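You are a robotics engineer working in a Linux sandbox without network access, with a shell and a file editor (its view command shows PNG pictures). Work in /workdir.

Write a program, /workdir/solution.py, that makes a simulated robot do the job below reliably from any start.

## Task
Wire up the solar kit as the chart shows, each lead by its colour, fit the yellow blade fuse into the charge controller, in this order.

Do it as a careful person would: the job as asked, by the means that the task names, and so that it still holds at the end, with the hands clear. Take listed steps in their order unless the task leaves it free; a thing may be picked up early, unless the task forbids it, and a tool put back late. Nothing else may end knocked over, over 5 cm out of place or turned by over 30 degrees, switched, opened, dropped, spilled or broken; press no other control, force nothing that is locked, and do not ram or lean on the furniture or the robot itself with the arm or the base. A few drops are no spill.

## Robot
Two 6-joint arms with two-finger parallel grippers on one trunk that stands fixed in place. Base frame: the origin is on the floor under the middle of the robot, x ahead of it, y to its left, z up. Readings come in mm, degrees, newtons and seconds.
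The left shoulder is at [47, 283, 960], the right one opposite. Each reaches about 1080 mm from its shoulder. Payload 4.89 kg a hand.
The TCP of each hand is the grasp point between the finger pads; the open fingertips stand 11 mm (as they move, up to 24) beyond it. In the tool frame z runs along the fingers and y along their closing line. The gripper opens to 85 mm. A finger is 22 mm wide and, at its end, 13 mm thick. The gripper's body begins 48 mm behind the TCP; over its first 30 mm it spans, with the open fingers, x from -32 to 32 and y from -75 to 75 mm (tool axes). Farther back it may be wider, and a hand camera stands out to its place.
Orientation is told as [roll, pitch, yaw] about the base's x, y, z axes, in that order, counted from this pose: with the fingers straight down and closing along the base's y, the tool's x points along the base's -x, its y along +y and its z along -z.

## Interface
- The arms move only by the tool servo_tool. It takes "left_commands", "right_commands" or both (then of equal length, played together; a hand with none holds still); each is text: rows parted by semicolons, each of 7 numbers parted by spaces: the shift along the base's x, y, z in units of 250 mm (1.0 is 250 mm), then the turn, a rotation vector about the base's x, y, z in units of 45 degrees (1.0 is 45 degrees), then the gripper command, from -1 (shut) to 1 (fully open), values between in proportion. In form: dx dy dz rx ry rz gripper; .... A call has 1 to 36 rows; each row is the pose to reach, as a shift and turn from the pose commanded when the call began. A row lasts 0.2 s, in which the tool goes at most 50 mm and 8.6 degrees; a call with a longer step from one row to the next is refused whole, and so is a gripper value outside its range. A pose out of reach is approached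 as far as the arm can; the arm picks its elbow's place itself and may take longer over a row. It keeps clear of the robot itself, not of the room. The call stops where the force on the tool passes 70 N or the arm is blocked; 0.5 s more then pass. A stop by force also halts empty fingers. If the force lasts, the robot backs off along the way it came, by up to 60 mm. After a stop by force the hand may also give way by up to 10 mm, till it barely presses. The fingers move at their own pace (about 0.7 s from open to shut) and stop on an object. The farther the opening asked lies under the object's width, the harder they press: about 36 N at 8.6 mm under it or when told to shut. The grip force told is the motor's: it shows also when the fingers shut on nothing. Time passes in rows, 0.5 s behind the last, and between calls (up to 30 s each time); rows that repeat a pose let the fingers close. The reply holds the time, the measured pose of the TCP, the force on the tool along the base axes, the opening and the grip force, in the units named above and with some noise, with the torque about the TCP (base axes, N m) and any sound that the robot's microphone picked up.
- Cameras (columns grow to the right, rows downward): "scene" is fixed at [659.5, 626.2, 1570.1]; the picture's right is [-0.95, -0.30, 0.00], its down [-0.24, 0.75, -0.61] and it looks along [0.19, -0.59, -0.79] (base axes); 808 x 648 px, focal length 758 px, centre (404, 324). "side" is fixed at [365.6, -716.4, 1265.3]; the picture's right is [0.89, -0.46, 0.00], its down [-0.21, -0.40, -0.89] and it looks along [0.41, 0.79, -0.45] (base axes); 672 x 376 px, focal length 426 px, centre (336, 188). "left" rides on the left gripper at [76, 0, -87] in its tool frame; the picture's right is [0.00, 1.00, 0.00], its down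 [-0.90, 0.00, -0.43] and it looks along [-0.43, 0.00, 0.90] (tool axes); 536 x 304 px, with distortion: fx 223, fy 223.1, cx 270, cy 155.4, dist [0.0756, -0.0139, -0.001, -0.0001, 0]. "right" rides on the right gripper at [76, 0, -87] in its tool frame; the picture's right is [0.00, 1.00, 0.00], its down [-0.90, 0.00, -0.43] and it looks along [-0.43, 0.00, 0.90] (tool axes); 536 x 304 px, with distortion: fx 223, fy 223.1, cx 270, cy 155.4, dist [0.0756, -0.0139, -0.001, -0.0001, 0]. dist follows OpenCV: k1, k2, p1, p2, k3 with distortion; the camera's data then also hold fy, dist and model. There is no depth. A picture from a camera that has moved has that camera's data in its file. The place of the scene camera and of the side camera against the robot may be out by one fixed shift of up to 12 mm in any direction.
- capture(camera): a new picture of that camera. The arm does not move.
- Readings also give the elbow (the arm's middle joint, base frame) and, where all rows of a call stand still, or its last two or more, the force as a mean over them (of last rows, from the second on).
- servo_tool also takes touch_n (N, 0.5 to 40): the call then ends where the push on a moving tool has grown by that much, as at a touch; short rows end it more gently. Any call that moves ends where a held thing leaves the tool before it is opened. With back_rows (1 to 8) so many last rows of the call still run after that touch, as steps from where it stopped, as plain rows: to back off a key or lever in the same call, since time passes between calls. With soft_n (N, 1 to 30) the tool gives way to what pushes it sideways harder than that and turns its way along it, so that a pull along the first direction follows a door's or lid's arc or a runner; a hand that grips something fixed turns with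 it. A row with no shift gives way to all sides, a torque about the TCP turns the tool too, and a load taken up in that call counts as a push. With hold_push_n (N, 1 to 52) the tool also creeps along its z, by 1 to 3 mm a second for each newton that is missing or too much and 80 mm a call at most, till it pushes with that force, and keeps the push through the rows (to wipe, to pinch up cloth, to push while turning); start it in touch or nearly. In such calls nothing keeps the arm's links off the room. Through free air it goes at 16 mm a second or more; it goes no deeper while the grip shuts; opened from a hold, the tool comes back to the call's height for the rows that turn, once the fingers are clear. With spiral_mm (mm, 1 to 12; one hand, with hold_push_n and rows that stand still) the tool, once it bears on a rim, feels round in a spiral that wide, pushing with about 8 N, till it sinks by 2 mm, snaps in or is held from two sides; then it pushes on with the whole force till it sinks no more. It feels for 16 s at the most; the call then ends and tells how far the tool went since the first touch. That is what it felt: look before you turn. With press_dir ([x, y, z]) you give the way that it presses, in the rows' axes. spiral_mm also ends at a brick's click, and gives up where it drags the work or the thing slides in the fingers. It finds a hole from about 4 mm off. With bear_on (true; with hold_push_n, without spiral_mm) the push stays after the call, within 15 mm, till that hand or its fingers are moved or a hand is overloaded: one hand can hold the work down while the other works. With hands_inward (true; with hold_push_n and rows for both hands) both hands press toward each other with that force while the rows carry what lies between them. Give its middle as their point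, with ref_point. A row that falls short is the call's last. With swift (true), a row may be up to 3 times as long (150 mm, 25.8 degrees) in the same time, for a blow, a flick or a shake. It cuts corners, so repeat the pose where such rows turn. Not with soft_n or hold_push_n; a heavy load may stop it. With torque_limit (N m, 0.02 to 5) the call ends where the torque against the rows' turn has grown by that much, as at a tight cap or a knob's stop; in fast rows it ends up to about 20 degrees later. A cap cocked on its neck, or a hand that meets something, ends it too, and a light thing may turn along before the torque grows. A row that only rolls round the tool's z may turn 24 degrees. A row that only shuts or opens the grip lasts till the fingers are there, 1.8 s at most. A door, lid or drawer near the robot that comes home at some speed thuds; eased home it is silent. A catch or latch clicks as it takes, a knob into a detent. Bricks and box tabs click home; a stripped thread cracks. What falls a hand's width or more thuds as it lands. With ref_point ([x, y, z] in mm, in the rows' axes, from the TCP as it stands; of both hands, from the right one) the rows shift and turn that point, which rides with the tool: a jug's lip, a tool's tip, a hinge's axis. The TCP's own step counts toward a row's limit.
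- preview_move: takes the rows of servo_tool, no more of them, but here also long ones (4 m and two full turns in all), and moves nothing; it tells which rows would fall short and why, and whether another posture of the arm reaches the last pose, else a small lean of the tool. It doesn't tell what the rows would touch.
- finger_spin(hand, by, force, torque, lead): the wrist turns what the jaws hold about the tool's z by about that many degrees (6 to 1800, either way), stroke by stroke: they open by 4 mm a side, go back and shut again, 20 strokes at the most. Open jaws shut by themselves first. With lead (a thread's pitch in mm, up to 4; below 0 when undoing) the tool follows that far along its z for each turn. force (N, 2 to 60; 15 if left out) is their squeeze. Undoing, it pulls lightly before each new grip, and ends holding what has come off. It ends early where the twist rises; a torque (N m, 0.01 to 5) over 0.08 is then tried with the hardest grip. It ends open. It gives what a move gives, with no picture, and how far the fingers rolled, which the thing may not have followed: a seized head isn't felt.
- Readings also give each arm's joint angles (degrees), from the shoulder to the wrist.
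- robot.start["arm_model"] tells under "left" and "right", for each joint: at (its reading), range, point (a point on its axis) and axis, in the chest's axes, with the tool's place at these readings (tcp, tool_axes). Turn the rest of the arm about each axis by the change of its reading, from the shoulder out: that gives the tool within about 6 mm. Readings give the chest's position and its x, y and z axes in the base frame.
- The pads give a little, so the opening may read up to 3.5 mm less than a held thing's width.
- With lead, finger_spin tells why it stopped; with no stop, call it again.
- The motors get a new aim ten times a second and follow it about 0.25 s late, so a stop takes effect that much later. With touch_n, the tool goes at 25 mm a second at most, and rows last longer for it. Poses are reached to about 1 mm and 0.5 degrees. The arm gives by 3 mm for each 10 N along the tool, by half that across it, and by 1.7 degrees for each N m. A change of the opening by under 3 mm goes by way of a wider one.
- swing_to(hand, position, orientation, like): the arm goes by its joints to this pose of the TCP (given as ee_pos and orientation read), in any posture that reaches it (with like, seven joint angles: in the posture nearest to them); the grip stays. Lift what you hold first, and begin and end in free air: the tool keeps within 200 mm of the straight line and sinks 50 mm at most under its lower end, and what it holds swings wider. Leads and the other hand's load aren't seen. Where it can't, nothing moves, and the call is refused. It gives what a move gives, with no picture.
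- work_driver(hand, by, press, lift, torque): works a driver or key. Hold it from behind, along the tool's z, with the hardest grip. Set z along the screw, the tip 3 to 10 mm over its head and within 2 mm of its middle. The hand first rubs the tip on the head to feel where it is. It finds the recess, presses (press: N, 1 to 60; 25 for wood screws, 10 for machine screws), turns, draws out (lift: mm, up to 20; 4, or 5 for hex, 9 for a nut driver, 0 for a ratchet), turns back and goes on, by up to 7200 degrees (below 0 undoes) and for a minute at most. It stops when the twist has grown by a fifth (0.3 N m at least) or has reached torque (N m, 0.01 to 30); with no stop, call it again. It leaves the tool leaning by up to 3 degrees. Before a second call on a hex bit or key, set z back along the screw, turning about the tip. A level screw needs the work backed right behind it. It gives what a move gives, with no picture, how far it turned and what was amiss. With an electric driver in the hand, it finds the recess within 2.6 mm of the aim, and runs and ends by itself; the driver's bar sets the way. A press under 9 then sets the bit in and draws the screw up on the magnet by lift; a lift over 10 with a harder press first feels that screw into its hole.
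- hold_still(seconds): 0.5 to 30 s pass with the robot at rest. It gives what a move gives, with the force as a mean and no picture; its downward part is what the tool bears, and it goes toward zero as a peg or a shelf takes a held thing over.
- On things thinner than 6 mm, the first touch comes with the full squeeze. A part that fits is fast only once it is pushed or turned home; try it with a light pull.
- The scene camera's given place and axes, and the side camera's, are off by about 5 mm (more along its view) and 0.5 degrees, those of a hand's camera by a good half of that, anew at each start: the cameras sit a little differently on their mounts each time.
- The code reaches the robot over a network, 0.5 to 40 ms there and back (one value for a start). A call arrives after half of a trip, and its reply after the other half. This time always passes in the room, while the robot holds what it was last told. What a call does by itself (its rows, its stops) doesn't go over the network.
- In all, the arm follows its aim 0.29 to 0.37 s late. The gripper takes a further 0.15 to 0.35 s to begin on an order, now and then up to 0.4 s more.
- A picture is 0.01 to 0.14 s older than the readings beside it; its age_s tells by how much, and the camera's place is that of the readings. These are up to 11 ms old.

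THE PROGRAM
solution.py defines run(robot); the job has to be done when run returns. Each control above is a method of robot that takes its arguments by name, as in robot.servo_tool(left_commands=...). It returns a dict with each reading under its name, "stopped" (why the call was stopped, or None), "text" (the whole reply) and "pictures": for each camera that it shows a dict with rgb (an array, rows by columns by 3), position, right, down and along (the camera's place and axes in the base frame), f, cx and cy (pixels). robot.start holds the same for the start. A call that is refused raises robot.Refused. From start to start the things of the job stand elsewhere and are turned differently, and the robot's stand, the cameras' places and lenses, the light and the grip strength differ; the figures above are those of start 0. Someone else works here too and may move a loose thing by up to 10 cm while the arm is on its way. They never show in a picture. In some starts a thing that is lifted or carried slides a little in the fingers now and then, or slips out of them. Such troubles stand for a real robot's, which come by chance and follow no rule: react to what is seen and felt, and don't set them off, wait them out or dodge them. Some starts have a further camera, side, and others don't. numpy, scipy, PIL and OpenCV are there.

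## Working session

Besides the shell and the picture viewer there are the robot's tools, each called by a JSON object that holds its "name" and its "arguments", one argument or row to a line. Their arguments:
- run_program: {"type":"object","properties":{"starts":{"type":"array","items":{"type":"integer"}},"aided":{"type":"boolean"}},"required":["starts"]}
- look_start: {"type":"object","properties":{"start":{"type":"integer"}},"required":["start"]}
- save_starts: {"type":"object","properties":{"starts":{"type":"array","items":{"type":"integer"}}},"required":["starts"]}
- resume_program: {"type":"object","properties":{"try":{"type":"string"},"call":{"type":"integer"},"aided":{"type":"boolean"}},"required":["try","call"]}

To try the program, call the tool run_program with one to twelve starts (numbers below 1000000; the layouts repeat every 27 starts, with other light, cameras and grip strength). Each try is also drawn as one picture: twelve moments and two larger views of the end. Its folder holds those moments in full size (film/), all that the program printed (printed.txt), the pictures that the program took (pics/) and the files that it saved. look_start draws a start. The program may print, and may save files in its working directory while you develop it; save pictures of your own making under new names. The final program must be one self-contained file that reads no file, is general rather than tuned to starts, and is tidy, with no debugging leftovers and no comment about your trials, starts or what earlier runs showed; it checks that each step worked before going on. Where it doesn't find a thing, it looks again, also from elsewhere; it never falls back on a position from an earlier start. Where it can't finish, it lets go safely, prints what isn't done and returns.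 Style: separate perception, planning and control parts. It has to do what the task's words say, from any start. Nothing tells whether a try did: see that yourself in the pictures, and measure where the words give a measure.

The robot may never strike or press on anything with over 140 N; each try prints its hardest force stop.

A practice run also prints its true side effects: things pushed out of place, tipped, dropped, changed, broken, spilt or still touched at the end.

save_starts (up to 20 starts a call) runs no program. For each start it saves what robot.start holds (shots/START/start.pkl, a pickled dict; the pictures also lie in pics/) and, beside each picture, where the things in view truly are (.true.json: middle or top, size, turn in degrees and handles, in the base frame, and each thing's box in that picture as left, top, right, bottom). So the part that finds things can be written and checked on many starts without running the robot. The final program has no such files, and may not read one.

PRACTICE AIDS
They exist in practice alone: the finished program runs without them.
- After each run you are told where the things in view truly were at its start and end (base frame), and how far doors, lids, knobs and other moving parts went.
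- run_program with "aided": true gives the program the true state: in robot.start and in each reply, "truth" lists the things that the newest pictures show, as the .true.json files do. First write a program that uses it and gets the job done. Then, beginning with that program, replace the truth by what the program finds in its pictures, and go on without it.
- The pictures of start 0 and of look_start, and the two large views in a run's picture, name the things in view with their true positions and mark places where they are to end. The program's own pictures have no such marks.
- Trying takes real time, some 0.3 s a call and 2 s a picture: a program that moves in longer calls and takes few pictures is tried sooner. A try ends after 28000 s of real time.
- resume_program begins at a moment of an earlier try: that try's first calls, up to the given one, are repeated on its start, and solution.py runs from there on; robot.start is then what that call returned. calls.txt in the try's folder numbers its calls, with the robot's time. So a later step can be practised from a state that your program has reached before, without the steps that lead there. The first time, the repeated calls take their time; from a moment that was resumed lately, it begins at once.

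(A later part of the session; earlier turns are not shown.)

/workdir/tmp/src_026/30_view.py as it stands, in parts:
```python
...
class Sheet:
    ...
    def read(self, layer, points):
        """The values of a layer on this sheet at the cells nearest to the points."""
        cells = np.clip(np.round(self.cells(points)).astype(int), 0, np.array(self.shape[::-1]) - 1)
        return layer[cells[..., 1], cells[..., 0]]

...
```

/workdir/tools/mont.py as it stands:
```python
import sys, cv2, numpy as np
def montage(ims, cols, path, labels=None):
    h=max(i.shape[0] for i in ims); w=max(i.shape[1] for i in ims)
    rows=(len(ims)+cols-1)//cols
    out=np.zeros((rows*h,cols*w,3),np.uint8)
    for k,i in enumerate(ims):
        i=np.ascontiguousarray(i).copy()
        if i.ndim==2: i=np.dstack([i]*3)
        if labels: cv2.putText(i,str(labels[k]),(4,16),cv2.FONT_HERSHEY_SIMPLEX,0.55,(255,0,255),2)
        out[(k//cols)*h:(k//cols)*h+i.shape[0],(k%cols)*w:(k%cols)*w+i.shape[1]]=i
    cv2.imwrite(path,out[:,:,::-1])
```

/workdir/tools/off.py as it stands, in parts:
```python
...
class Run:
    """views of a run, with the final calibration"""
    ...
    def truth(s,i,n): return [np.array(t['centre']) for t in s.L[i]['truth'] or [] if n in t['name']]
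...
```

```bash
cd /workdir && cat src/42_grasps.py src/44_plans.py
```

```text
# --- Grasps ---------------------------------------------------------------------------

class Style(NamedTuple):
    """How the hand sits on a thing that lies flat."""
    spin: float      # the hand's heading less the thing's: a multiple of 90
    skew: float      # further spin, which the closing fingers pass on to the thing
    tilt: float
    roll: float
    along: float     # how far ahead of the thing's middle the fingertips are, in the hand's heading
    spare: float     # opening beyond the thing's width
    rise: float      # the fingertips' height over the surface

    @property
    def height(self):
        """The height on the thing's side from which the pads bite."""
        return self.rise + (self.spare / 2 + 13) * abs(math.sin(math.radians(self.roll)))


def styles(highest, **options):
    """The combinations of the options, each given as {value: cost}, as (cost, style)."""
    choices = itertools.product(*(options[name].items() for name in Style._fields))
    priced = [(sum(cost for _, cost in choice), Style(*(value for value, _ in choice))) for choice in choices]
    return sorted((cost, style) for cost, style in priced
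                  if style.height <= highest and not (style.roll and (abs(style.tilt) > 25 or abs(style.along) > 2)))


def end_on_styles(over, half_width):
    """Pinches on a thing's two ends, above what sticks out of them; they need no room at its sides."""
    priced = styles(99, spin={90: 6, 270: 6}, skew={0: 0}, tilt={25: 0, 15: 1, 38: 2}, roll={0: 0},
                    along={-1: 0, -4: 1, -7: 3}, spare={12: 0}, rise={0: 0})

    def rise(style):
        tilt = math.radians(style.tilt)
        return over - max(11 * math.cos(tilt) - style.along - half_width, 0) * math.tan(tilt)

    return [(cost, style._replace(rise=max(rise(style), 2.0))) for cost, style in priced]


HIGHEST_BITE = {"plug": 7.0, "fuse": 5.0, "rest": 10.0, "lead": 5.0}
PLUGGING_STYLES = styles(5.5, spin={0: 0}, skew={0: 0, 12: 3, -12: 3, 24: 12, -24: 12},
                         tilt={25: 0, 15: 2, 35: 3, 5: 5}, roll={0: 0, 10: 8, -10: 8}, along={-2: 0, -7: 4, 2: 5},
                         spare={14: 0, 7: 4}, rise={1.5: 0, 4.6: 4})
FITTING_STYLES = styles(1.0, spin={180: 0}, skew={0: 0}, tilt={-55: 0, -48: 2}, roll={0: 0}, along={-4: 0},
                        spare={12: 0, 8: 3}, rise={0.8: 0})
MOVING_STYLES = {
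    "plug": sorted(end_on_styles(11.0, 3.7) + styles(
        5.5, spin={0: 0, 180: 2}, skew={0: 0, 20: 5, -20: 5}, tilt={15: 0, 30: 2, 0: 1, -15: 2, -30: 4},
        roll={0: 0, 10: 5, -10: 5}, along={0: 0, -12: 4, 12: 4}, spare={14: 0, 7: 4}, rise={1.5: 0, 4.6: 4})),
    "fuse": sorted(end_on_styles(5.6, 11.0) + styles(
        4.6, spin={0: 0, 180: 0}, skew={0: 0}, tilt={15: 0, 30: 2, 0: 1, -15: 1, -30: 3},
        roll={0: 0, 8: 5, -8: 5}, along={0: 0, -8: 3, 8: 3}, spare={14: 0, 8: 3}, rise={1.2: 0, 4.5: 6})),
    "rest": styles(9, spin={0: 0, 90: 0, 180: 0, 270: 0}, skew={0: 0}, tilt={10: 0, 25: 1, -10: 1, -25: 3}, roll={0: 0},
                   along={0: 0, -14: 3, 14: 3}, spare={14: 0, 8: 3}, rise={6.5: 0}),
    "lead": styles(1, spin={0: 0, 180: 0}, skew={0: 0, 20: 3, -20: 3}, tilt={0: 0, 15: 1, -15: 1, 30: 4, -30: 4},
                   roll={0: 0}, along={0: 0}, spare={14: 0, 8: 2}, rise={0.0: 0}),
}


def backed_off(pose, height=HOVER_HEIGHT):
    """The pose drawn back along the fingers till it is about that much higher."""
    return pose.shifted(-pose.R[:, 2] * height / max(-pose.R[2, 2], 0.8))


@dataclass
class Grasp:
    hand: str
    thing: Thing
    style: Style

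    def __post_init__(self):
        self.width = self.thing.size[0 if self.style.spin % 180 else 1]
        self.opening = self.width + self.style.spare
        self.pose = self._tool_pose(self.style)

    def resembles(self, other):
        """Whether the two grasps are alike enough to fail for the same reason."""
        return ((self.thing.name, self.style.spin) == (other.thing.name, other.style.spin)
                and self.thing.distance(other.thing.pose.p) < 15)

    def held(self):
        """The thing's pose in the tool frame, once the fingers have shut and squared it."""
        square = self.style._replace(skew=0, roll=0, rise=self.style.height)
        return self._tool_pose(square).inverse() @ self.thing.pose

    def _tool_pose(self, style):
        pose = self.thing.pose
        axes = tool_axes(pose.heading + style.spin + style.skew, style.tilt, style.roll)
        pinch = pose.p + style.along * heading_vector(pose.heading + style.spin)
        drop = 11 * abs(axes[2, 0]) + (self.opening / 2 + 13) * abs(axes[2, 1])
        tip = vec(*pinch[:2], self.thing.underside + style.rise + drop)
        across = unit(axes[:, 1] * vec(1, 1, 0))
        tip += across * ((pinch + 3 * UP - tip) @ axes[:, 1]) / (across @ axes[:, 1])
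        return Pose(tip - fingertip_reach(self.width) * axes[:, 2], axes)

    def crowding(self, clutter):
        """The cost of what lies where the fingertips land, and where they sweep as they shut."""
        def filled(layer, inner, outer, below):
            x, y, back = np.meshgrid(np.linspace(-11, 11, 8), np.linspace(inner, outer, 6), (0, 10))
            strip = np.column_stack([x.ravel(), y.ravel(), fingertip_reach(self.width) - back.ravel()])
            points = self.pose.to_world(np.vstack([strip, strip * vec(1, -1, 1)]))
            low = points[:, 2] - self.thing.underside < below
            return min(1.0, 16 * (clutter.sheet.read(layer, points) * low).mean())

        side, inner, outer = self.width / 2, self.opening / 2, self.opening / 2 + 13.5
        landing, sweep = (2, 6) if self.style.rise > 4 else (8, 22) if self.thing.kind != "lead" else (30, 30)
        return (45 * filled(clutter.raised, side, outer, 19) + landing * filled(clutter.flat, inner, outer, 9)
                + sweep * filled(clutter.flat, side, inner, 12))


def can_enter(space, hand, pose, opening, margin=2.0):
    """Whether the hand can come down along its fingers to this pose."""
    return all(space.gap(hand, backed_off(pose, share * HOVER_HEIGHT), opening, -1.0) >= margin
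               for share in (0.0, 1.0, 0.25, 0.5, 0.75))


def grasps_by_cost(space, thing, priced_styles, hands, more_cost, limit):
    """The grasps that the hands can make, cheapest first, as (cost, grasp)."""
    hands = sorted(hands, key=lambda hand: abs(space.arms[hand].base[1] - thing.pose.p[1]))
    margin = 2.0 if thing.underside < space.frame.p[2] + 30 else 0.3
    waiting = []
    for number, (cost, style) in enumerate([*priced_styles, (limit, None)]):
        while waiting and waiting[0][0] <= min(cost, limit):
            total, _, grasp = heapq.heappop(waiting)
            yield total, grasp
        if cost >= limit:
            return
        for rank, hand in enumerate(hands):
            grasp = Grasp(hand, thing, style)
            if can_enter(space, hand, grasp.pose, grasp.opening, margin):
                tight = max(0.0, 6 - space.gap(hand, grasp.pose, grasp.opening, -1.0))
                heapq.heappush(waiting, (cost + rank + tight + more_cost(grasp), (number, rank), grasp))


# --- What to do with a thing ----------------------------------------------------------

@dataclass
class Plan:
    """One step for a thing: "fit" it where it belongs, or "carry" or "slide" what is grasped to the place.

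    With a descent, the plug's whole lead is first hoisted clear of the table and then laid down anew.
    """
    cost: float
    action: str
    grasp: Grasp
    place: Pose = None
    socket: tuple = None
    descent: list = None


def cheapest(*plans):
    return min(filter(None, plans), key=lambda plan: plan.cost, default=None)


class Planner:
    DETOUR = 13.0          # the cost of setting a thing down and taking it anew
    TUG = 24.0             # the cost of drawing a plug out by its lead
    WRAP = 20.0            # the cost of taking a thing over a wired lead, round which its own lead may wrap
    RETRY = 14.0           # the cost of a grasp like one that has failed
    LIMIT = 80.0
    LAID_SPAN = (350.0, 480.0)     # between the plugs of a lead that is laid down straight

    def __init__(self, space, kit):
        self.space, self.kit = space, kit
        self.failed = []       # the grasps that led to a setback

    def failures(self, grasp):
        return sum(map(grasp.resembles, self.failed))

    def plugging_pose(self, hand, held, socket):
        """The tool's pose with the held plug home in the socket, rolled as little as can be; else None."""
        seat = self.kit.seat(socket)
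        for roll in (0, 12, -12, 24, -24):
            pose = Pose(seat.p, seat.R @ turn("x", roll)) @ held.inverse()
            steps = (pose, pose.shifted(-25 * seat.R[:, 0]), backed_off(pose, 25), backed_off(pose))
            if all(self.space.gap(hand, step, PLUG_WIDTH + 12) >= 2.0 for step in steps):
                return pose
        return None

    def fitting_pose(self, hand, held):
        """The tool's pose with the held fuse home in its holder; None if the hand cannot get there."""
        for heading in (0, 180):
            pose = self.kit.fuse_seat(heading) @ held.inverse()
            if all(self.space.gap(hand, pose.shifted(up * UP), FUSE_WIDTH) > 0 for up in (12, 45)):
                return pose
        return None

    def for_first_plug(self, plug, clutter, table, sockets):
        """Hoist the lead by this plug, lay its other plug down in the open, and fit this one in either socket."""
        @functools.cache
        def laying(hand, socket):
            end = self.kit.sockets[socket] - 80 * self.kit.frame.R[:, 0]
            onward = np.sum([self.kit.sockets[other] - self.kit.sockets[socket] for other in sockets], axis=0)
            costs = self._landing_costs(plug, table, end) + np.where((self._spots - end) @ onward > 0, 0, np.inf)
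            return self._cheapest_descent(hand, costs[None], [end])

        def finish(grasp):
            ways = [(laying(grasp.hand, socket), socket) for socket in sockets
                    if self.plugging_pose(grasp.hand, grasp.held, socket) is not None]
            return cheapest(*(Plan(way[0], "fit", grasp, socket=socket, descent=way[2]) for way, socket in ways if way))

        return self._for_plug(plug, clutter, finish)

    def for_second_plug(self, plug, clutter, socket):
        """Fit the loose plug of a lead whose other plug is seated."""
        def finish(grasp):
            return self.plugging_pose(grasp.hand, grasp.held, socket) and Plan(0.0, "fit", grasp, socket=socket)

        return self._for_plug(plug, clutter, finish)

    def for_laying_aside(self, plug, clutter, table, ports):
        """Hoist the lead and lay it out straight: off the other loose leads, and clear of the ports' future Vs."""
        spots, loose = self._spots, [colour for colour in table.loose if colour != plug.colour]
        covered = np.max([np.maximum(70 - self.kit.clearance(port, spots), 0) for port in ports], axis=0)
        crowded = self._spot_costs(plug, table)
        ends = [index for index in range(0, len(spots), 5) if crowded[index] < 12]
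        costs = []
        for index in ends:
            line = spots[:, None] + np.linspace(0, 1, 25)[:, None] * (spots[index] - spots)[:, None]
            costs.append(self._landing_costs(plug, table, spots[index]) + crowded[index]
                         + 0.6 * np.minimum(covered, covered[index]) + 0.1 * np.maximum(covered, covered[index])
                         + 0.8 * np.maximum(45 - table.room(loose, line).min(axis=1), 0))
        laying = functools.cache(lambda hand: self._cheapest_descent(hand, np.array(costs), spots[ends]))

        def finish(grasp):
            if laying(grasp.hand) is None:
                return None
            cost, end, descent = laying(grasp.hand)
            place = level_pose(end + HALF_HEIGHT["plug"] * UP, heading_of(end - descent[0].p))
            fits = can_enter(self.space, grasp.hand, place @ grasp.held.inverse(), grasp.opening)
            return Plan(cost, "carry", grasp, place, descent=descent) if fits else None

        return self._for_plug(plug, clutter, finish)

    def for_fuse(self, fuse, clutter, fit):
        """Fit the fuse if that is asked and it lies well; else bring it onto the controller's top."""
        def fittable(grasp):
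            return self.fitting_pose(grasp.hand, grasp.held) and Plan(0.0, "fit", grasp)

        def usable(place):
            on_table = place.p[2] < self.kit.table + 30
            return on_table or self._direct(replace(fuse, pose=place), None, FITTING_STYLES, fittable) is not None

        direct = self._direct(fuse, clutter, FITTING_STYLES, fittable) if fit else None
        places = [(0.02 * abs(heading) + 0.05 * x, self._on_controller(x, y, heading))
                  for x, y in ((30, 58), (30, -58), (45, 65), (45, -65)) for heading in (40, -40, 65, -65, 95, -95)]
        places += [(cost + self.DETOUR, place) for cost, place in self._table_places(fuse, clutter)]
        return cheapest(direct, self._carrying(fuse, clutter, places, usable, direct))

    def for_rest(self, rest, clutter, home):
        """Slide the fuse rest back to where it was."""
        place = level_pose(home.p, rest.pose.heading + wrap_half(home.heading - rest.pose.heading))
        for cost, grasp in self._grasps(rest, clutter, MOVING_STYLES["rest"], HANDS, self.LIMIT):
            if self._can_slide(grasp, place):
                return Plan(cost, "slide", grasp, place)
        return None

    def _for_plug(self, plug, clutter, finish):
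        """The plan that finish makes of a good grasp, or a step that makes such a grasp possible."""
        def usable(place):
            return self._direct(replace(plug, pose=place), None, PLUGGING_STYLES[:2], finish) is not None

        anchors = [self.kit.sockets[other] for other, colour in self.kit.seated.items() if colour == plug.colour]
        places = [(cost, place) for cost, place in self._table_places(plug, clutter)
                  if all(np.linalg.norm(place.p - anchor) < LEAD_LENGTH - 60 for anchor in anchors)]
        best = self._direct(plug, clutter, PLUGGING_STYLES, finish)
        best = cheapest(best, self._carrying(plug, clutter, places, usable, best))
        return cheapest(best, self._tugging(plug, clutter, best))

    def _spots(self):
        """Points of the table on which a plug may be laid."""
        grid = itertools.product(np.arange(-70, self.kit.table_front + 45, -15), np.arange(-600, 601, 15), [0.0])
        return self.kit.frame.to_world(list(grid))

    def _spot_costs(self, plug, table):
        others = [colour for colour in (*COLOURS, "wood") if colour != plug.colour]
        x = self.kit.frame.to_local(self._spots)[:, 0]
        return (0.02 * np.maximum(60 - table.room(others, self._spots), 0) ** 2
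                + 0.2 * (np.maximum(x + 100, 0) + np.maximum(self.kit.table_front + 75 - x, 0)))

    def _landing_costs(self, plug, table, end):
        """For each spot, the cost of landing a plug there with its lead running toward the end."""
        along = (end - self._spots) * vec(1, 1, 0)
        span = np.linalg.norm(along, axis=1)
        tails = self._spots[:, None] + np.arange(25, 130, 25)[:, None] * unit(along)[:, None]
        costs = self._spot_costs(plug, table) + 0.5 * np.maximum(25 - table.room(["wood"], tails).min(axis=1), 0)
        shortest, longest = self.LAID_SPAN
        return np.where((shortest < span) & (span < longest), costs + 0.03 * (longest - span), np.inf)

    def _cheapest_descent(self, hand, costs, ends):
        """(cost, end, waypoints) of the cheapest descent that the hand can make; costs is by end and by spot."""
        def reachable(points, stage):
            _, height, tilt = self.space.DESCENT[stage]
            poses = [self.space.outstretched(hand, point + height * UP, tilt) for point in points]
            return [self.space.gap(hand, pose, 0) > 0 for pose in poses]

        costs = np.where(np.outer(reachable(ends, -1), reachable(self._spots, 0)), costs, np.inf)
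        for end, spot in zip(*np.unravel_index(np.argsort(costs, axis=None)[:60], costs.shape)):
            descent = np.isfinite(costs[end, spot]) and self.space.descent(hand, self._spots[spot], ends[end])
            if descent:
                return costs[end, spot], ends[end], descent
        return None

    def _grasps(self, thing, clutter, priced_styles, hands, limit):
        def more_cost(grasp):
            return grasp.crowding(clutter) + self.RETRY * self.failures(grasp) if clutter else 0.0

        return grasps_by_cost(self.space, thing, priced_styles, hands, more_cost, limit)

    def _direct(self, thing, clutter, priced_styles, finish):
        """The cheapest plan that finish makes of a grasp. Its cost leaves out what no other grasp could save."""
        best_style = priced_styles[0][1]
        typical = best_style, best_style._replace(tilt=best_style.tilt + 10)
        samples = {hand: cheapest(*(finish(Grasp(hand, thing, style)) for style in typical)) for hand in HANDS}
        hands = [hand for hand in HANDS if samples[hand]]
        best, least = None, min((samples[hand].cost for hand in hands), default=0.0)
        for cost, grasp in self._grasps(thing, clutter, priced_styles, hands, self.LIMIT):
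            if best and cost >= best.cost:
                break
            plan = finish(grasp)
            best = cheapest(best, plan and replace(plan, cost=cost + plan.cost - least))
        return best

    def _carrying(self, thing, clutter, places, usable, rival):
        """The cheapest way to set the thing down at a usable place, if that is cheaper than the rival plan."""
        best, limit = None, rival.cost - self.DETOUR if rival else self.LIMIT
        places = sorted(places, key=lambda priced: priced[0])
        is_usable = functools.cache(lambda index: usable(places[index][1]))
        for cost, grasp in itertools.islice(self._grasps(thing, clutter, MOVING_STYLES[thing.kind], HANDS, limit), 30):
            for index, (more, place) in enumerate(places):
                total = cost + more - places[0][0]
                if total >= limit:
                    break
                pose = place @ grasp.held.inverse()
                if can_enter(self.space, grasp.hand, pose, grasp.opening, 0.3) and is_usable(index):
                    best, limit = Plan(total + self.DETOUR, "carry", grasp, place), total
                    break
        return best

    def _tugging(self, plug, clutter, rival):
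        """The cheapest way to draw the plug backward by its lead, if that is cheaper than the rival plan."""
        best, limit = None, (rival.cost if rival else self.LIMIT) - self.TUG
        shifts = [plug.pose.R @ vec(-back, aside, 0) for back in (45, 70, 95) for aside in (0, 30, -30)]
        prices = [self._cramping(plug.pose.p + shift, clutter) + 0.04 * np.linalg.norm(shift) for shift in shifts]
        for index, stretch in list(enumerate(clutter.stretches))[1::2]:
            for cost, grasp in itertools.islice(self._grasps(stretch, clutter, MOVING_STYLES["lead"], HANDS, limit), 4):
                for price, shift in sorted(zip(prices, shifts), key=lambda priced: priced[0]):
                    total = cost + 0.4 * index + 0.5 * (price - min(prices))
                    if total < limit and self._can_slide(grasp, stretch.pose.shifted(shift)):
                        best, limit = Plan(total + self.TUG, "slide", grasp, stretch.pose.shifted(shift)), total
        return best

    def _can_slide(self, grasp, place):
        end = place @ grasp.thing.pose.inverse() @ grasp.pose
        return (can_enter(self.space, grasp.hand, end, grasp.opening)
                and self.space.clear(grasp.hand, [grasp.pose, end], grasp.width, 2.0, -1.0))

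    def _cramping(self, point, clutter):
        """The cost of leaving a thing at this point of the table."""
        x = self.kit.frame.to_local(point)[0]
        return 0.4 * (max(0.0, 42 - clutter.sheet.read(clutter.room, point)) + max(0.0, x + 60)
                      + 2 * max(0.0, self.kit.table_front + 45 - x))

    def _table_places(self, thing, clutter):
        """Roomy places on the table near the thing, with it turned toward the kit, as (cost, pose)."""
        frame = self.kit.frame
        now = frame.inverse() @ thing.pose
        places = []
        for x in np.arange(-75, self.kit.table_front + 55, -25):
            for y in now.p[1] + np.arange(-300, 301, 25):
                spot = vec(x, y, HALF_HEIGHT[thing.kind])
                cost = (0.05 * np.linalg.norm(spot - now.p) + self._cramping(frame.to_world(spot), clutter)
                        + self.WRAP * clutter.beyond_wired_lead(frame.to_world(spot)))
                for swing in {round(np.clip(-now.heading, -most, most)) for most in (20, 55, 100)}:
                    if np.linalg.norm(spot - now.p) > 30 or abs(swing) > 30:
                        heading = now.heading + swing
                        places.append((cost + 0.03 * abs(heading), frame @ level_pose(spot, heading)))
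        return places

    def _on_controller(self, x, y, heading):
        return self.kit.frame @ level_pose((x, y, CASE_HEIGHT + HALF_HEIGHT["fuse"]), heading)

    def resting_place(self, thing, now, others):
        """Where to put a held thing down for a fresh grip: near where it is, clear of the kit and the others."""
        local = self.kit.frame.to_local(now.p)
        if thing.kind == "fuse" and local[0] > -30:
            return self._on_controller(30, 58, 40)
        x = np.clip(local[0], self.kit.table_front + 60, -100)
        strands = [self.kit.frame.to_local(self.kit.sockets[socket])[1] for socket in self.kit.seated]

        def cost(spot):
            point = self.kit.frame.to_world(spot)
            return (0.1 * np.linalg.norm(spot - local) + sum(max(0.0, 75 - other.distance(point)) for other in others)
                    + sum(0.3 * max(0.0, 40 - abs(spot[1] - y)) for y in strands))

        spot = min((vec(x, local[1] + aside, HALF_HEIGHT[thing.kind]) for aside in range(-100, 101, 10)), key=cost)
        return level_pose(self.kit.frame.to_world(spot), now.heading)

    def dragging(self, thing):
        """(hand, tool pose with its shut fingertips on the thing, shift) to draw it out; else None."""
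        top = thing.pose.p + HALF_HEIGHT[thing.kind] * UP
        shift = -max(self.kit.frame.to_local(top)[0] + 55, 40) * self.kit.frame.R[:, 0]
        best, best_gap = None, 1.5
        for hand, *angles in itertools.product(HANDS, range(-90, 91, 22), (0, 10, 20, 30), range(-30, 31, 10)):
            axes = tool_axes(*angles)
            points = hand_points(0) @ axes.T
            pose = Pose(top - points[points[:, 2] < points[:, 2].min() + 1].mean(axis=0), axes)
            steps = [backed_off(pose, up) for up in (0, 30, 60, 90)]
            steps += [pose.shifted(share * shift) for share in (0.3, 0.6, 1)]
            gap = math.inf
            for step in steps:
                gap = min(gap, self.space.gap(hand, step, 0), 12.0) if gap > best_gap else gap
            if gap > best_gap:
                best, best_gap = (hand, pose, shift), gap
        return best
```

```bash
cd /workdir && cat src/50_arms.py src/52_skills.py
```

```text
# ======================================================================================
# Control
# ======================================================================================

class Arms:
    """Moves the hands and keeps their latest readings and the poses last commanded."""

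    MOST_ROWS = 36
    ROW_TURN = 8.0

    def __init__(self, robot, space):
        self.robot, self.space, self.reading = robot, space, robot.start
        self.aim = {hand: self.pose(hand) for hand in HANDS}
        self.width = {hand: 0.0 if self.reading[hand + "_grasp_force"] > 5 else self.opening(hand) for hand in HANDS}
        self.cameras = {}
        self.heard_pop = False      # as of a plug that leaves its socket; kept till the sockets are checked

    def pose(self, hand):
        return Pose(vec(*self.reading[hand + "_ee_pos"]),
                    turn("xyz", self.reading[hand + "_orientation"]) @ FINGERS_DOWN)

    def opening(self, hand):
        return float(np.clip(self.reading[hand + "_opening"], 0.0, 85.0))

    def force(self, hand):
        return vec(*self.reading[hand + "_ft_force"])

    def heard_catch(self):
        return any(sound in str(self.reading.get("heard", "")) for sound in ("snap", "click"))

    def _call(self, rows, **options):
        """One servo call; rows holds a list of poses for each hand that moves. Returns why it stopped."""
        commands = {}
        for hand, poses in rows.items():
            aim, grip = self.aim[hand], np.clip(self.width[hand] / 42.5 - 1, -1, 1)
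            numbers = [np.r_[(pose.p - aim.p) / 250, to_rotvec(pose.R @ aim.R.T) / 45, grip] for pose in poses]
            commands[hand + "_commands"] = "; ".join(" ".join(f"{n:.5f}" for n in row) for row in numbers)
        try:
            self.reading = self.robot.servo_tool(**commands, **options)
        except self.robot.Refused as refusal:
            raise Setback(f"a move was refused: {refusal}") from refusal
        self.heard_pop |= "pop" in str(self.reading.get("heard", ""))
        for hand, poses in rows.items():
            strayed = np.linalg.norm(self.pose(hand).p - poses[-1].p) > 25
            gave_way = self.reading["stopped"] or "hold_push_n" in options
            self.aim[hand] = self.pose(hand) if gave_way or strayed else poses[-1]
        return self.reading["stopped"]

    def _rows(self, hand, waypoints, pace):
        """Poses one row apart along the waypoints, with a gentle start and end; pace is mm a row."""
        poses = self.space.path(hand, [self.aim[hand], *waypoints], pace / 12)
        efforts = [max(np.linalg.norm(b.p - a.p) / pace, np.linalg.norm(to_rotvec(b.R @ a.R.T)) / self.ROW_TURN)
                   for a, b in itertools.pairwise(poses)]
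        done = np.cumsum([0.0] + efforts)
        for count in itertools.count(1):
            steps = np.minimum(0.3 * np.minimum(np.arange(1, count + 1), np.arange(count, 0, -1)), 0.9)
            if steps.sum() >= done[-1]:
                marks = np.cumsum(steps)[:-1] * done[-1] / steps.sum()
                return [poses[index] for index in np.searchsorted(done, marks)] + [poses[-1]]

    def follow(self, routes, pace=48.0, rest=2, **options):
        """Take each hand along its waypoints, then rest for some rows. Returns why it stopped early."""
        rows = {hand: self._rows(hand, waypoints, pace) for hand, waypoints in routes.items()}
        count = max(map(len, rows.values())) + rest
        rows = {hand: poses + poses[-1:] * (count - len(poses)) for hand, poses in rows.items()}
        for first in range(0, count, self.MOST_ROWS):
            stopped = self._call({hand: poses[first:first + self.MOST_ROWS] for hand, poses in rows.items()}, **options)
            if stopped:
                return stopped
        return None

    def move(self, hand, *waypoints, **options):
        stopped = self.follow({hand: waypoints}, **options)
        if stopped:
            raise Setback(f"the {hand} hand was stopped: {stopped}")

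    def travel(self, goals, load=(), **options):
        """Take each hand to its goal by a route that keeps clear of the kit."""
        for hand in goals:
            if self.space.gap(hand, self.aim[hand], self.opening(hand), 0.6 * HOVER_HEIGHT) < 0.3:
                self.follow({hand: [backed_off(self.aim[hand])]}, pace=20.0, rest=0)
        routes = {hand: self.space.route(hand, self.aim[hand], goal, max(self.opening(hand), self.width[hand]), load)
                  for hand, goal in goals.items()}
        if None in routes.values():
            raise Setback("there is no clear way for the hand")
        stopped = self.follow(routes, **options)
        if stopped:
            raise Setback(f"a hand was stopped on its way: {stopped}")

    def work_at(self, hand, goal, **options):
        """Take the hand to the goal, with the other hand parked out of its way."""
        other = HANDS[1 - HANDS.index(hand)]
        parking = self.space.parking(other)
        goals = {hand: goal}
        if np.linalg.norm(self.aim[other].p - parking.p) > 30:
            side = math.copysign(1.0, parking.p[1])
            goals[other] = parking
            if side * self.aim[other].p[1] - max(side * goal.p[1], side * self.aim[hand].p[1]) < 330:
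                self.travel({other: goals.pop(other)}, rest=0)
        self.travel(goals, **options)

    def view(self, hand, target, distance, heading=0.0, tilt=0.0, roll=0.0, **options):
        """Look at the target with this hand, or the nearer one. Returns a list of one view, or none."""
        nearest = sorted(HANDS, key=lambda h: abs(self.space.arms[h].base[1] - target[1])
                         + 0.1 * np.linalg.norm(self.aim[h].p - target))
        for hand in [hand] if hand else nearest:
            goal = self.space.viewpoint(hand, target, distance, heading, tilt, roll, self.width[hand])
            if goal is not None:
                self.work_at(hand, goal, rest=4, **options)
                return [self.look(hand)]
        return []

    def view_both(self, targets, distance, tilt):
        """One look with each hand, both at once; a hand that cannot see its target stays out of it."""
        goals = {hand: self.space.viewpoint(hand, target, distance, 0.0, tilt, 0.0, self.width[hand])
                 for hand, target in zip(HANDS, targets)}
        self.travel({hand: goal or self.space.parking(hand) for hand, goal in goals.items()}, rest=4)
        return [self.look(hand) for hand in HANDS if goals[hand]]

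    def settle(self, hand, goal):
        """Wait till the hand has come to rest, and take out what error is left."""
        self.move(hand, goal, pace=20.0, rest=3)
        self.aim[hand] = self.pose(hand)
        if np.linalg.norm(self.aim[hand].p - goal.p) > 0.5:
            self.move(hand, goal, pace=20.0)

    def probe(self, hand, goal, touch, pace=4.0):
        """Go slowly toward the goal. True if the hand touched something on the way."""
        return bool(self.follow({hand: [goal]}, pace=pace, rest=1, touch_n=touch))

    def press(self, hand, poses, direction, force, **options):
        """Go through the poses, one a row, while pushing with that force."""
        self._call({hand: poses}, hold_push_n=force, press_dir=list(map(float, direction)), **options)

    def hold(self, hand, rows=3):
        self._call({hand: [self.aim[hand]] * rows})

    def grip(self, hand, width):
        self.width[hand] = width
        self.hold(hand)

    def look(self, hand):
        picture = self.robot.capture(camera=hand)["pictures"][hand]
        if hand not in self.cameras:
            self.cameras[hand] = Camera(picture)
        return View(self.cameras[hand], picture, self.pose(hand), self.opening(hand))


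class Skills:
    """What one hand does with one thing. Each skill checks itself and raises Setback if it failed."""

    SNAG = 6.0      # the pull that stops a hand which moves a lead

    def __init__(self, arms, planner):
        self.arms, self.planner, self.kit = arms, planner, planner.kit
        self.grasp = None      # of the thing now in a hand
        self.held = None       # its pose in the tool frame

    @property
    def load(self):
        return (self.held.to_world(self.grasp.thing.extent),)

    def close_in(self, grasp, neighbours):
        """Hover over the thing and look again; returns the grasp made to fit what is seen."""
        arms, hand, thing = self.arms, grasp.hand, grasp.thing
        arms.width[hand] = grasp.opening
        arms.work_at(hand, backed_off(grasp.pose), rest=3)
        if thing.kind == "lead":
            return grasp
        view = arms.look(hand)
        fresh = refit(thing, view, self.kit, neighbours)
        trace("refit", fresh.pose.p - thing.pose.p, "bare %.2f" % coverage(view, view.bare, fresh))  #DEV
        if has_gone(fresh, view, self.kit) and not self.planner.failures(grasp):
            raise Setback(f"the {thing.name} is no longer where it was")
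        return Grasp(hand, fresh, grasp.style)

    def pinch(self, grasp):
        """Come down over the thing by touch, and shut the fingers on it."""
        arms, hand, thing = self.arms, grasp.hand, grasp.thing
        by_touch = thing.kind == "lead" or 5 < thing.underside - self.kit.table < CASE_HEIGHT - 5
        arms.settle(hand, backed_off(grasp.pose, 20.0))
        if arms.probe(hand, backed_off(grasp.pose, -4.0 * by_touch), 3.0):
            short = arms.pose(hand).p[2] - grasp.pose.p[2]
            trace("touch short %.1f" % short)  #DEV
            if short > max(HIGHEST_BITE[thing.kind] - grasp.style.height, 1.5):
                arms.move(hand, backed_off(grasp.pose))
                raise Setback(f"the fingers met something above the {thing.name}")
            arms.move(hand, arms.aim[hand].shifted(0.6 * UP))
        self.held = grasp.held.shifted((grasp.pose.p - arms.pose(hand).p) @ grasp.pose.R * vec(1, 0, 1))
        arms.grip(hand, 0.0)
        self.grasp = grasp
        opening = arms.opening(hand)
        # A grip wider than a plug, but not across its corners, may hold another lead too: only a second choice.
        doubtful = thing.kind == "plug" and 2.0 < opening - grasp.width < 4.7 and not self.planner.failures(grasp)
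        if doubtful or not self.holding():
            self.let_go()
            raise Setback(f"the fingers shut to {opening:.1f} mm on the {thing.name}")

    def lift(self):
        hand = self.grasp.hand
        self.arms.move(hand, backed_off(self.arms.aim[hand]), pace=25.0, rest=0)
        self.check_grip()

    def holding(self):
        """Whether the opening fits the thing, which may also be held across its corners."""
        widest = math.hypot(self.grasp.width, self.grasp.thing.size[2])
        return max(self.grasp.width - 3.5, 1.0) < self.arms.opening(self.grasp.hand) < widest + 2.0

    def check_grip(self):
        if not self.holding():
            raise Setback(f"the {self.grasp.thing.name} slipped out of the fingers")

    def carry(self, goal, rest=2):
        """Take the held thing to the goal. A lead that snags stops the hand before a seated plug is pulled out."""
        options = {"touch_n": self.SNAG} if self.grasp.thing.kind == "plug" else {}
        self.arms.travel({self.grasp.hand: goal}, self.load, pace=32.0, rest=rest, **options)
        self.check_grip()

    def hoist(self, descent):
        """Lift the held plug till its lead hangs free of all others, then lay the lead down on top of them."""
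        arms, hand = self.arms, self.grasp.hand
        start = arms.aim[hand]
        if not self._raise_to(descent[0]):
            # A wired lead rides on the plug's tail: draw more lead through beneath it, and tip it off.
            onward = arms.space.farthest(hand, start, 120 * heading_vector(self.grasp.thing.pose.heading))
            trace("SETBACK snag, drawing through", onward.p - start.p)  #DEV
            arms.move(hand, start, onward, arms.space.tipped(hand, onward, self.held), pace=32.0, touch_n=self.SNAG)
            if not self._raise_to(descent[0]):
                raise Setback(f"the {self.grasp.thing.colour} lead is caught")
        arms.move(hand, *descent[1:], pace=32.0, rest=0, touch_n=self.SNAG)
        self.check_grip()

    def _raise_to(self, top):
        """False if the lead snags on the way up."""
        arms, hand = self.arms, self.grasp.hand
        ascent = arms.space.ascent(hand, arms.aim[hand])
        if ascent is None:
            raise Setback(f"there is no room to lift the {self.grasp.thing.colour} lead")
        stopped = arms.follow({hand: [*ascent, top]}, pace=32.0, rest=8, touch_n=self.SNAG)
        self.check_grip()
        return not stopped

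    def swing_out(self, socket):
        """Raise the lead's loose plug and bring it round in front, so that the slack bows away from the devices."""
        frame, start = self.kit.frame, self.arms.aim[self.grasp.hand]
        aside = frame.to_local((start.p + self.kit.sockets[socket]) / 2)[1]
        turned = self.planner.plugging_pose(self.grasp.hand, self.held, socket).R
        for goal in (start.shifted(70 * UP), Pose(frame.to_world((-210, aside, 160)), turned)):
            if self.arms.space.gap(self.grasp.hand, goal, PLUG_WIDTH) > self.arms.space.TRAVEL_GAP:
                self.carry(goal, rest=0)

    def let_go(self):
        hand, opening = self.grasp.hand, self.grasp.opening
        self.grasp = None
        self.arms.grip(hand, opening)
        self.arms.move(hand, backed_off(self.arms.aim[hand]), pace=25.0, rest=0)

    def set_down(self, place):
        """Lower the held thing at the place till it touches, and let go."""
        arms, hand = self.arms, self.grasp.hand
        pose = place @ self.held.inverse()
        self.carry(backed_off(pose), rest=0)
        arms.move(hand, pose.shifted(20 * UP), pace=20.0)
        if arms.probe(hand, pose.shifted(-1.0 * UP), 2.5):
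            arms.move(hand, arms.aim[hand].shifted(0.7 * UP), rest=0)
        self.let_go()

    def slide(self, place):
        """Draw the held thing along the table to the place, and let go."""
        arms, hand = self.arms, self.grasp.hand
        start = arms.aim[hand].shifted(2 * UP)
        arms.follow({hand: [start, place @ self.grasp.thing.pose.inverse() @ start]}, pace=5.0, touch_n=self.SNAG)
        self.let_go()

    def plug_in(self, socket):
        arms, hand, inward = self.arms, self.grasp.hand, self.kit.frame.R[:, 0]
        home = self.planner.plugging_pose(hand, self.held, socket)
        if home is None:
            raise Setback(f"the {self.grasp.thing.name} sits too badly in the fingers")
        if self.grasp.thing.colour in self.kit.seated.values():
            self.swing_out(socket)
        ready = home.shifted(-19 * inward)
        self.carry(home.shifted(45 * UP - 45 * inward), rest=0)
        arms.move(hand, ready.shifted(8 * UP - 6 * inward), ready, pace=20.0, rest=0)
        if not self._insert(home, ready, self.kit.sockets[socket], 15.0, (-12, -24, 12)):
            arms.move(hand, home.shifted(45 * UP - 60 * inward), pace=15.0)
            raise Setback(f"the {self.grasp.thing.name} would not go into its socket")
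        self.kit.seated[socket] = self.grasp.thing.colour
        self.let_go()

    def fit_fuse(self):
        arms, hand = self.arms, self.grasp.hand
        home = self.planner.fitting_pose(hand, self.held)
        if home is None:
            raise Setback("the fuse sits too badly in the fingers")
        self.carry(home.shifted(45 * UP), rest=0)
        ready = home.shifted((BLADE_LENGTH + 9) * UP)
        if not self._insert(home, ready, self.kit.frame.to_world(HOLDER_TOP), 25.0, (9, -9)):
            arms.move(hand, home.shifted(45 * UP), pace=15.0)
            raise Setback("the fuse would not go into its holder")
        self.kit.fuse_fitted = True
        self.let_go()

    def _insert(self, home, ready, mouth, force, rocks):
        """Push the held thing in; feel for the opening if it meets the rim. True once it is heard to catch."""
        arms, hand, direction = self.arms, self.grasp.hand, unit(home.p - ready.p)
        for search, rim_depth in ((4.0, -6.5), (9.0, math.inf)):
            arms.settle(hand, ready)
            self.check_grip()
            trace_hold(self, home)  #DEV
            arms.probe(hand, home.shifted(0.6 * force * direction), force, pace=2.5)
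            trace("push to", (arms.pose(hand).p - home.p), arms.reading.get("heard"))  #DEV
            if not arms.heard_catch() and (arms.pose(hand).p - home.p) @ direction < rim_depth:
                arms.press(hand, [arms.aim[hand]] * 5, direction, 1.2 * force, spiral_mm=search)
                trace("spiral to", (arms.pose(hand).p - home.p), arms.reading.get("heard"))  #DEV
            if arms.heard_catch() or self._rock(mouth, direction, force, rocks):
                return True
            arms.look(hand)  #DEV
            self.check_grip()
            depth = (arms.aim[hand].p - ready.p) @ direction
            arms.move(hand, arms.aim[hand].shifted(-depth * direction), pace=6.0, rest=0)
        return False

    def _rock(self, mouth, direction, force, angles):
        """A thing that sits aslant in the fingers binds. Rock it about the mouth till it is heard to catch."""
        arms, hand, now = self.arms, self.grasp.hand, 0.0
        for goal in (*angles, 0.0):
            start, steps = arms.aim[hand], np.arange(3.0, abs(goal - now) + 1, 3.0) * np.sign(goal - now)
            poses = list(itertools.takewhile(
                lambda pose: arms.space.gap(hand, pose.shifted(-4 * direction), self.grasp.width, 18.0) > 0.5,
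                (start.turned(step * start.R[:, 1], mouth) for step in steps)))
            if poses:
                now += steps[len(poses) - 1]
                arms.press(hand, poses, direction, force)
                trace("rock to", now, arms.pose(hand).p - mouth, arms.reading.get("heard"))  #DEV
                if arms.heard_catch():
                    return True
        return False

    def drag(self, hand, pose, shift):
        """Press the shut fingertips lightly on a thing and draw it along the table."""
        arms = self.arms
        arms.width[hand] = 0.0
        arms.work_at(hand, backed_off(pose, 90.0))
        if arms.probe(hand, backed_off(pose, 8.0), 5.0, pace=5.0):
            arms.move(hand, backed_off(pose, 90.0), pace=20.0)
            raise Setback("the hand met something on its way down")
        if arms.probe(hand, pose.shifted(-4 * UP), 2.0, pace=2.0):
            arms.follow({hand: [arms.aim[hand].shifted(shift)]}, pace=6.0, hold_push_n=3.0, press_dir=[0, 0, -1])
        arms.move(hand, backed_off(arms.aim[hand], 90.0), pace=25.0)
```

```bash
cd /workdir && cat tools/tr.py tmp/m.py tools/off.py tools/ed.py; python3 tools/tr.py 026_start2077 44 70 | cut -c1-260
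```

```text
"""tr.py RUN [from] [to] [all]: compact trace"""
import sys,re,glob
f=sorted(glob.glob(f'/workdir/runs/{sys.argv[1]}/trace.txt'))[-1]
a=int(sys.argv[2]) if len(sys.argv)>2 else 0; b=int(sys.argv[3]) if len(sys.argv)>3 else 9999; al=len(sys.argv)>4
n=0; pic=None; t=0
for l in open(f):
    m=re.match(r'#(\d+) (pic (\d+)|t([\d.]+))',l)
    if m:
        n=int(m[1]); pic=m[3] or pic; t=m[4] or t
    if not a<=n<=b: continue
    l=re.sub(r'np\.float64|array|[()\'\n]','',l); l=re.sub(r'\s+',' ',l).replace('[ ','[').replace(' ]',']').replace('; the commanded pose is now the measured one','')
    if m and (al or 'stopped' in l and 'as was asked' not in l and 'press' not in l): print(re.sub(r'{stopped: .?stopped in row \d+ \w+ hand:','!',l)[:190])
    elif not m and l.strip()!='sight []': print(f'{n}/p{pic}',l.strip()[:200])
"""m.py RUN/i RUN/j ... [c=] [s=]"""
import pickle,cv2,sys,glob,numpy as np
sys.path.insert(0,'/workdir/tools')
from mont import montage
o=dict(x.split('=') for x in sys.argv[1:] if '=' in x); s=float(o.get('s',1)); ims=[];lab=[];C={}
for a in sys.argv[1:]:
    if '=' in a: continue
    r,I=a.split('/')
    if r not in C: C[r]=pickle.load(open(sorted(glob.glob(f'/workdir/runs/{r}/snaps.pkl'))[-1],'rb'))
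    for i in I.split(','):
        if isinstance(C[r][int(i)]['rgb'],bytes): C[r][int(i)]['rgb']=cv2.imdecode(np.frombuffer(C[r][int(i)]['rgb'],np.uint8),1)
        ims.append(cv2.resize(C[r][int(i)]['rgb'][::-1,::-1],None,fx=s,fy=s,interpolation=cv2.INTER_AREA if s<1 else cv2.INTER_CUBIC)); lab.append(r[-3:]+'/'+i)
montage(ims,int(o.get('c',3)),'/workdir/tmp/a.png',lab)
"""offline helpers: load the src parts as one namespace"""
import glob, pickle, sys, time
sys.path.insert(0,'/workdir/tools')
from mont import montage
for _f in sorted(glob.glob('/workdir/src/*.py')): exec(compile(open(_f).read(),_f,'exec'))
def mkview(p,cams):
    h=p['cam']; st=p['state']
    if h not in cams: cams[h]=Camera(p)
    v=View(cams[h],p,Pose(vec(*st[h+'_ee_pos']),turn('xyz',st[h+'_orientation'])@FINGERS_DOWN),st[h+'_opening'])
    v.rgb=p['rgb']; v.name=p.get('name'); return v
def draw(v,things=(),s=1.5,im=None):
    im=cv2.resize(v.rgb if im is None else im,None,fx=s,fy=s,interpolation=cv2.INTER_CUBIC)
    for t in things:
        for hull in SHAPES[t.kind]+(BLADES if t.kind=='fuse' else []):
            uv=v.project(t.pose.to_world(hull))
            if uv.min()<-999: continue
            cv2.polylines(im,[cv2.convexHull(((uv+.5)*s-.5).round().astype('i4'))],True,(0,255,0),1)
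        u=(v.project(t.pose.p)*s).astype(int); cv2.putText(im,'%s%.2f'%(t.kind[0],t.match),(int(u[0])+10,int(u[1])-12),0,0.4,(0,0,0),1)
    return im
def trace(*a): print(*a)
JOB=[]
np.set_printoptions(precision=1,suppress=True,linewidth=190)
class Run:
    """views of a run, with the final calibration"""
    def __init__(s,name):
        s.dir=sorted(glob.glob(f'/workdir/runs/{name}'))[-1]; s.L=pickle.load(open(s.dir+'/snaps.pkl','rb')); s.cams={}
        for p in s.L:
            if isinstance(p['rgb'],bytes): p['rgb']=cv2.imdecode(np.frombuffer(p['rgb'],np.uint8),1)
            if p['cam'] not in s.cams: s.cams[p['cam']]=Camera(p)
            c=s.cams[p['cam']]
            if 'mount' in p: c.mount=Pose(*p['mount']); c.table_tint=p['tint']
        s.start=int(s.dir.split('start')[-1])
    def view(s,i): return mkview(s.L[i],s.cams)
    def kit(s,i=-1):
        k=next(p['kit'] for p in s.L[i:] if 'kit' in p); return Kit(Pose(k[0],k[1]),dict(k[2]),dict(k[3]),k[4])
    def named(s,n): return [i for i,p in enumerate(s.L) if n in p['name']]
    def truth(s,i,n): return [np.array(t['centre']) for t in s.L[i]['truth'] or [] if n in t['name']]
    def space(s,i=-1):
        sp=Space(pickle.load(open('/workdir/shots/0/start.pkl','rb'))); sp.update(s.kit(i)); return sp
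def boxes(v,kit,s=1.5,bx=None):
    im=cv2.resize(v.rgb,None,fx=s,fy=s,interpolation=cv2.INTER_CUBIC)
    for lo,hi in (kit.device_boxes() if bx is None else bx):
        if hi[1]-lo[1]>1000: continue
        C=box_corners(lo,hi)
        for i,j in itertools.combinations(range(8),2):
            if bin(i^j).count('1')==1:
                uv=v.project(kit.frame.to_world(np.linspace(C[i],C[j],8)))
                if uv.min()>-999: cv2.polylines(im,[(((uv+.5)*s-.5)*16).round().astype('i4')],False,(255,0,255),1,cv2.LINE_AA,4)
    return im
def edit(p,*pairs):
    p='/workdir/src/'+p; s=open(p).read()
    for a,b in pairs:
        assert a in s,(p,a[:70]); s=s.replace(a,b)
    open(p,'w').write(s)
def cut(p,a,b,new=''):
    p='/workdir/src/'+p; s=open(p).read(); i=s.index(a); j=s.index(b,i) if b else len(s); open(p,'w').write(s[:i]+new+s[j:])
48/p23 crossings {yellow, white: 2, yellow, red: 6, red, yellow: 3}
48/p23 sight [red plug, [754.9, -74.7, 746.7], 76, 0.82, 0.43, red plug, [797.7, -86.2, 746.7], 75, 0.82, 0.4]
48/p23 sight [yellow fuse, [719.9, 81.2, 744.2], 90, 0.88, 0.73]
48/p23 sight [blue plug, [825.4, 80.1, 746.7], -91, 0.88, 0.49]
48/p23 sight [white plug, [686.9, -27.6, 746.7], -100, 0.83, 0.55, white plug, [643.7, -18.5, 746.7], -101, 0.81, 0.57]
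48/p23 sight [fuse rest, [766.4, 10.2, 747.7], 13, 0.93, 0.57]
48/p23 sight [red plug, [755. , -74.2, 746.7], 73, 0.84, 0.69, red plug, [797.9, -84.6, 746.7], 72, 0.84, 0.65]
48/p23 sight [yellow plug, [635.7, -173.3, 746.7], 119, 0.84, 0.96, yellow plug, [673. , -147.8, 746.7], 126, 0.83, 0.91, yellow fuse, [719.3, 88. , 744.2], -102, 0.87, 0.43]
48/p23 sight [blue plug, [824.4, 82.1, 746.7], -91, 0.77, 0.37, blue plug, [870.2, 82.9, 746.7], -87, 0.81, 0.13]
48/p23 sight [white plug, [686.5, -24.8, 746.7], -101, 0.85, 0.65, white plug, [643. , -16.4, 746.7], -102, 0.85, 0.65]
48/p23 sight [fuse rest, [765.7, 10. , 747.7], 15, 0.95, 0.54]
48/p23 sight [yellow fuse, [719.2, 81.3, 744.2], 89, 0.88, 0.8]
48/p23 sight [blue plug, [824.6, 80.3, 746.7], -91, 0.87, 0.67, blue plug, [869.3, 78.8, 746.7], -91, 0.91, 0.28]
48/p23 sight [fuse rest, [766.5, 10.5, 747.7], 13, 0.93, 0.61]
48/p23 sight [red plug, [755.3, -73.4, 746.7], 73, 0.89, 0.76, red plug, [797.9, -84.2, 746.7], 74, 0.86, 0.73]
48/p23 sight [blue plug, [824.8, 84.9, 746.7], -90, 0.84, 0.21, blue plug, [869.9, 81.9, 746.7], -90, 0.84, 0.15]
48/p23 sight [fuse rest, [765.9, 10.5, 747.7], 16, 0.96, 0.57]
51/p24 sight [yellow fuse, [719.5, 83.9, 744.2], 85, 0.91, 1.3]
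51/p24 plan yellow fuse [719.5 83.9 744.2] carry, fuse, 13, left, 0, 0, 15, 0, 0, 14, 1.2, [910. , 57.5, 809.9], 40, None, None
53/p25 refit [0. 0. 0.] bare 0.02
65/p26 sight [yellow fuse, [911.7, 54.9, 809.9], 42, 0.91, 1.02]
```

```bash
cd /workdir && cat > tmp/t1.py <<'E'
exec(open('/workdir/tools/off.py').read())
r=Run('026_start2077')
last=None
for i in range(24,len(r.L)):
    t=r.truth(i,'fuse'); t=[x for x,n in zip(t,[t['name'] for t in r.L[i]['truth'] or [] if 'fuse' in t['name']]) if 'rest' not in n and 'holder' not in n]
    if t and (last is None or np.linalg.norm(t[0]-last)>2): print(i,t); last=t[0]
E
python3 tmp/t1.py; python3 tools/tr.py 026_start2077 295 336 | grep -v crossings | cut -c1-220 | tail -50
```

```text
24 [array([719.,  89., 747.])]
26 [array([913.,  59., 810.])]
33 [array([872., 130., 751.])]
45 [array([858., 130., 744.])]
89 [array([819., 130., 744.])]
91 [array([851., 210., 744.])]
295/p78 push to [-0.5 0.2 -0.1] snap
299/p79 sight [fuse rest, [767. , 10.6, 747.7], 15, 0.95, 1.3]
299/p79 rest off by 1 -1
301/p80 filled fan, fan False 0.29 0.91
303/p81 filled lamp, lamp False 0.31 0.83
305/p82 filled controller, lamp False 0.30 0.69
305/p82 filled controller, fan False 0.31 0.92
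305/p82 filled controller, panel False 1.00 0.98
308/p83 filled controller, battery False 1.00 0.98
310/p84 filled battery, battery False 1.00 0.98
312/p85 filled panel, panel False 1.00 0.99
314/p86 sight [yellow fuse, [862.5, 126.9, 744.2], 138, 0.92, 1.03]
316/p87 sight [fuse rest, [766.6, 11.4, 747.7], 14, 0.93, 1.29]
316/p87 rest off by 1 -1
318/p88 sight [yellow fuse, [862.7, 126.2, 744.2], 138, 0.92, 0.99]
318/p88 plan yellow fuse [862.7 126.2 744.2] None
325/p89 sight [yellow fuse, [823.5, 126.5, 744.2], 137, 0.93, 1.3]
325/p89 plan yellow fuse [823.5 126.5 744.2] carry, fuse, 18, left, 0, 0, 15, -8, 0, 14, 1.2, [910. , 57.5, 809.9], 40, None, None
327/p90 refit [0. 0. 0.] bare 0.00
#331 t1248.0 do>stow_fuse>_carry_out>pinch>grip L [826.1, 121.0, 769.3] [-8, -15, 139] F [-1.6, -0.1, -0.4] o 0.1 g33 ! the held thing left the tool, stopped in row 3 left hand: the held thi
333/p90 SETBACK the fingers shut to 0.1 mm on the yellow fuse
335/p91 sight [yellow fuse, [852.1, 205.6, 744.2], 98, 0.94, 0.92]
335/p91 plan yellow fuse [852.1 205.6 744.2] None
335/p91 SETBACK the yellow fuse is out of the hands reach
```

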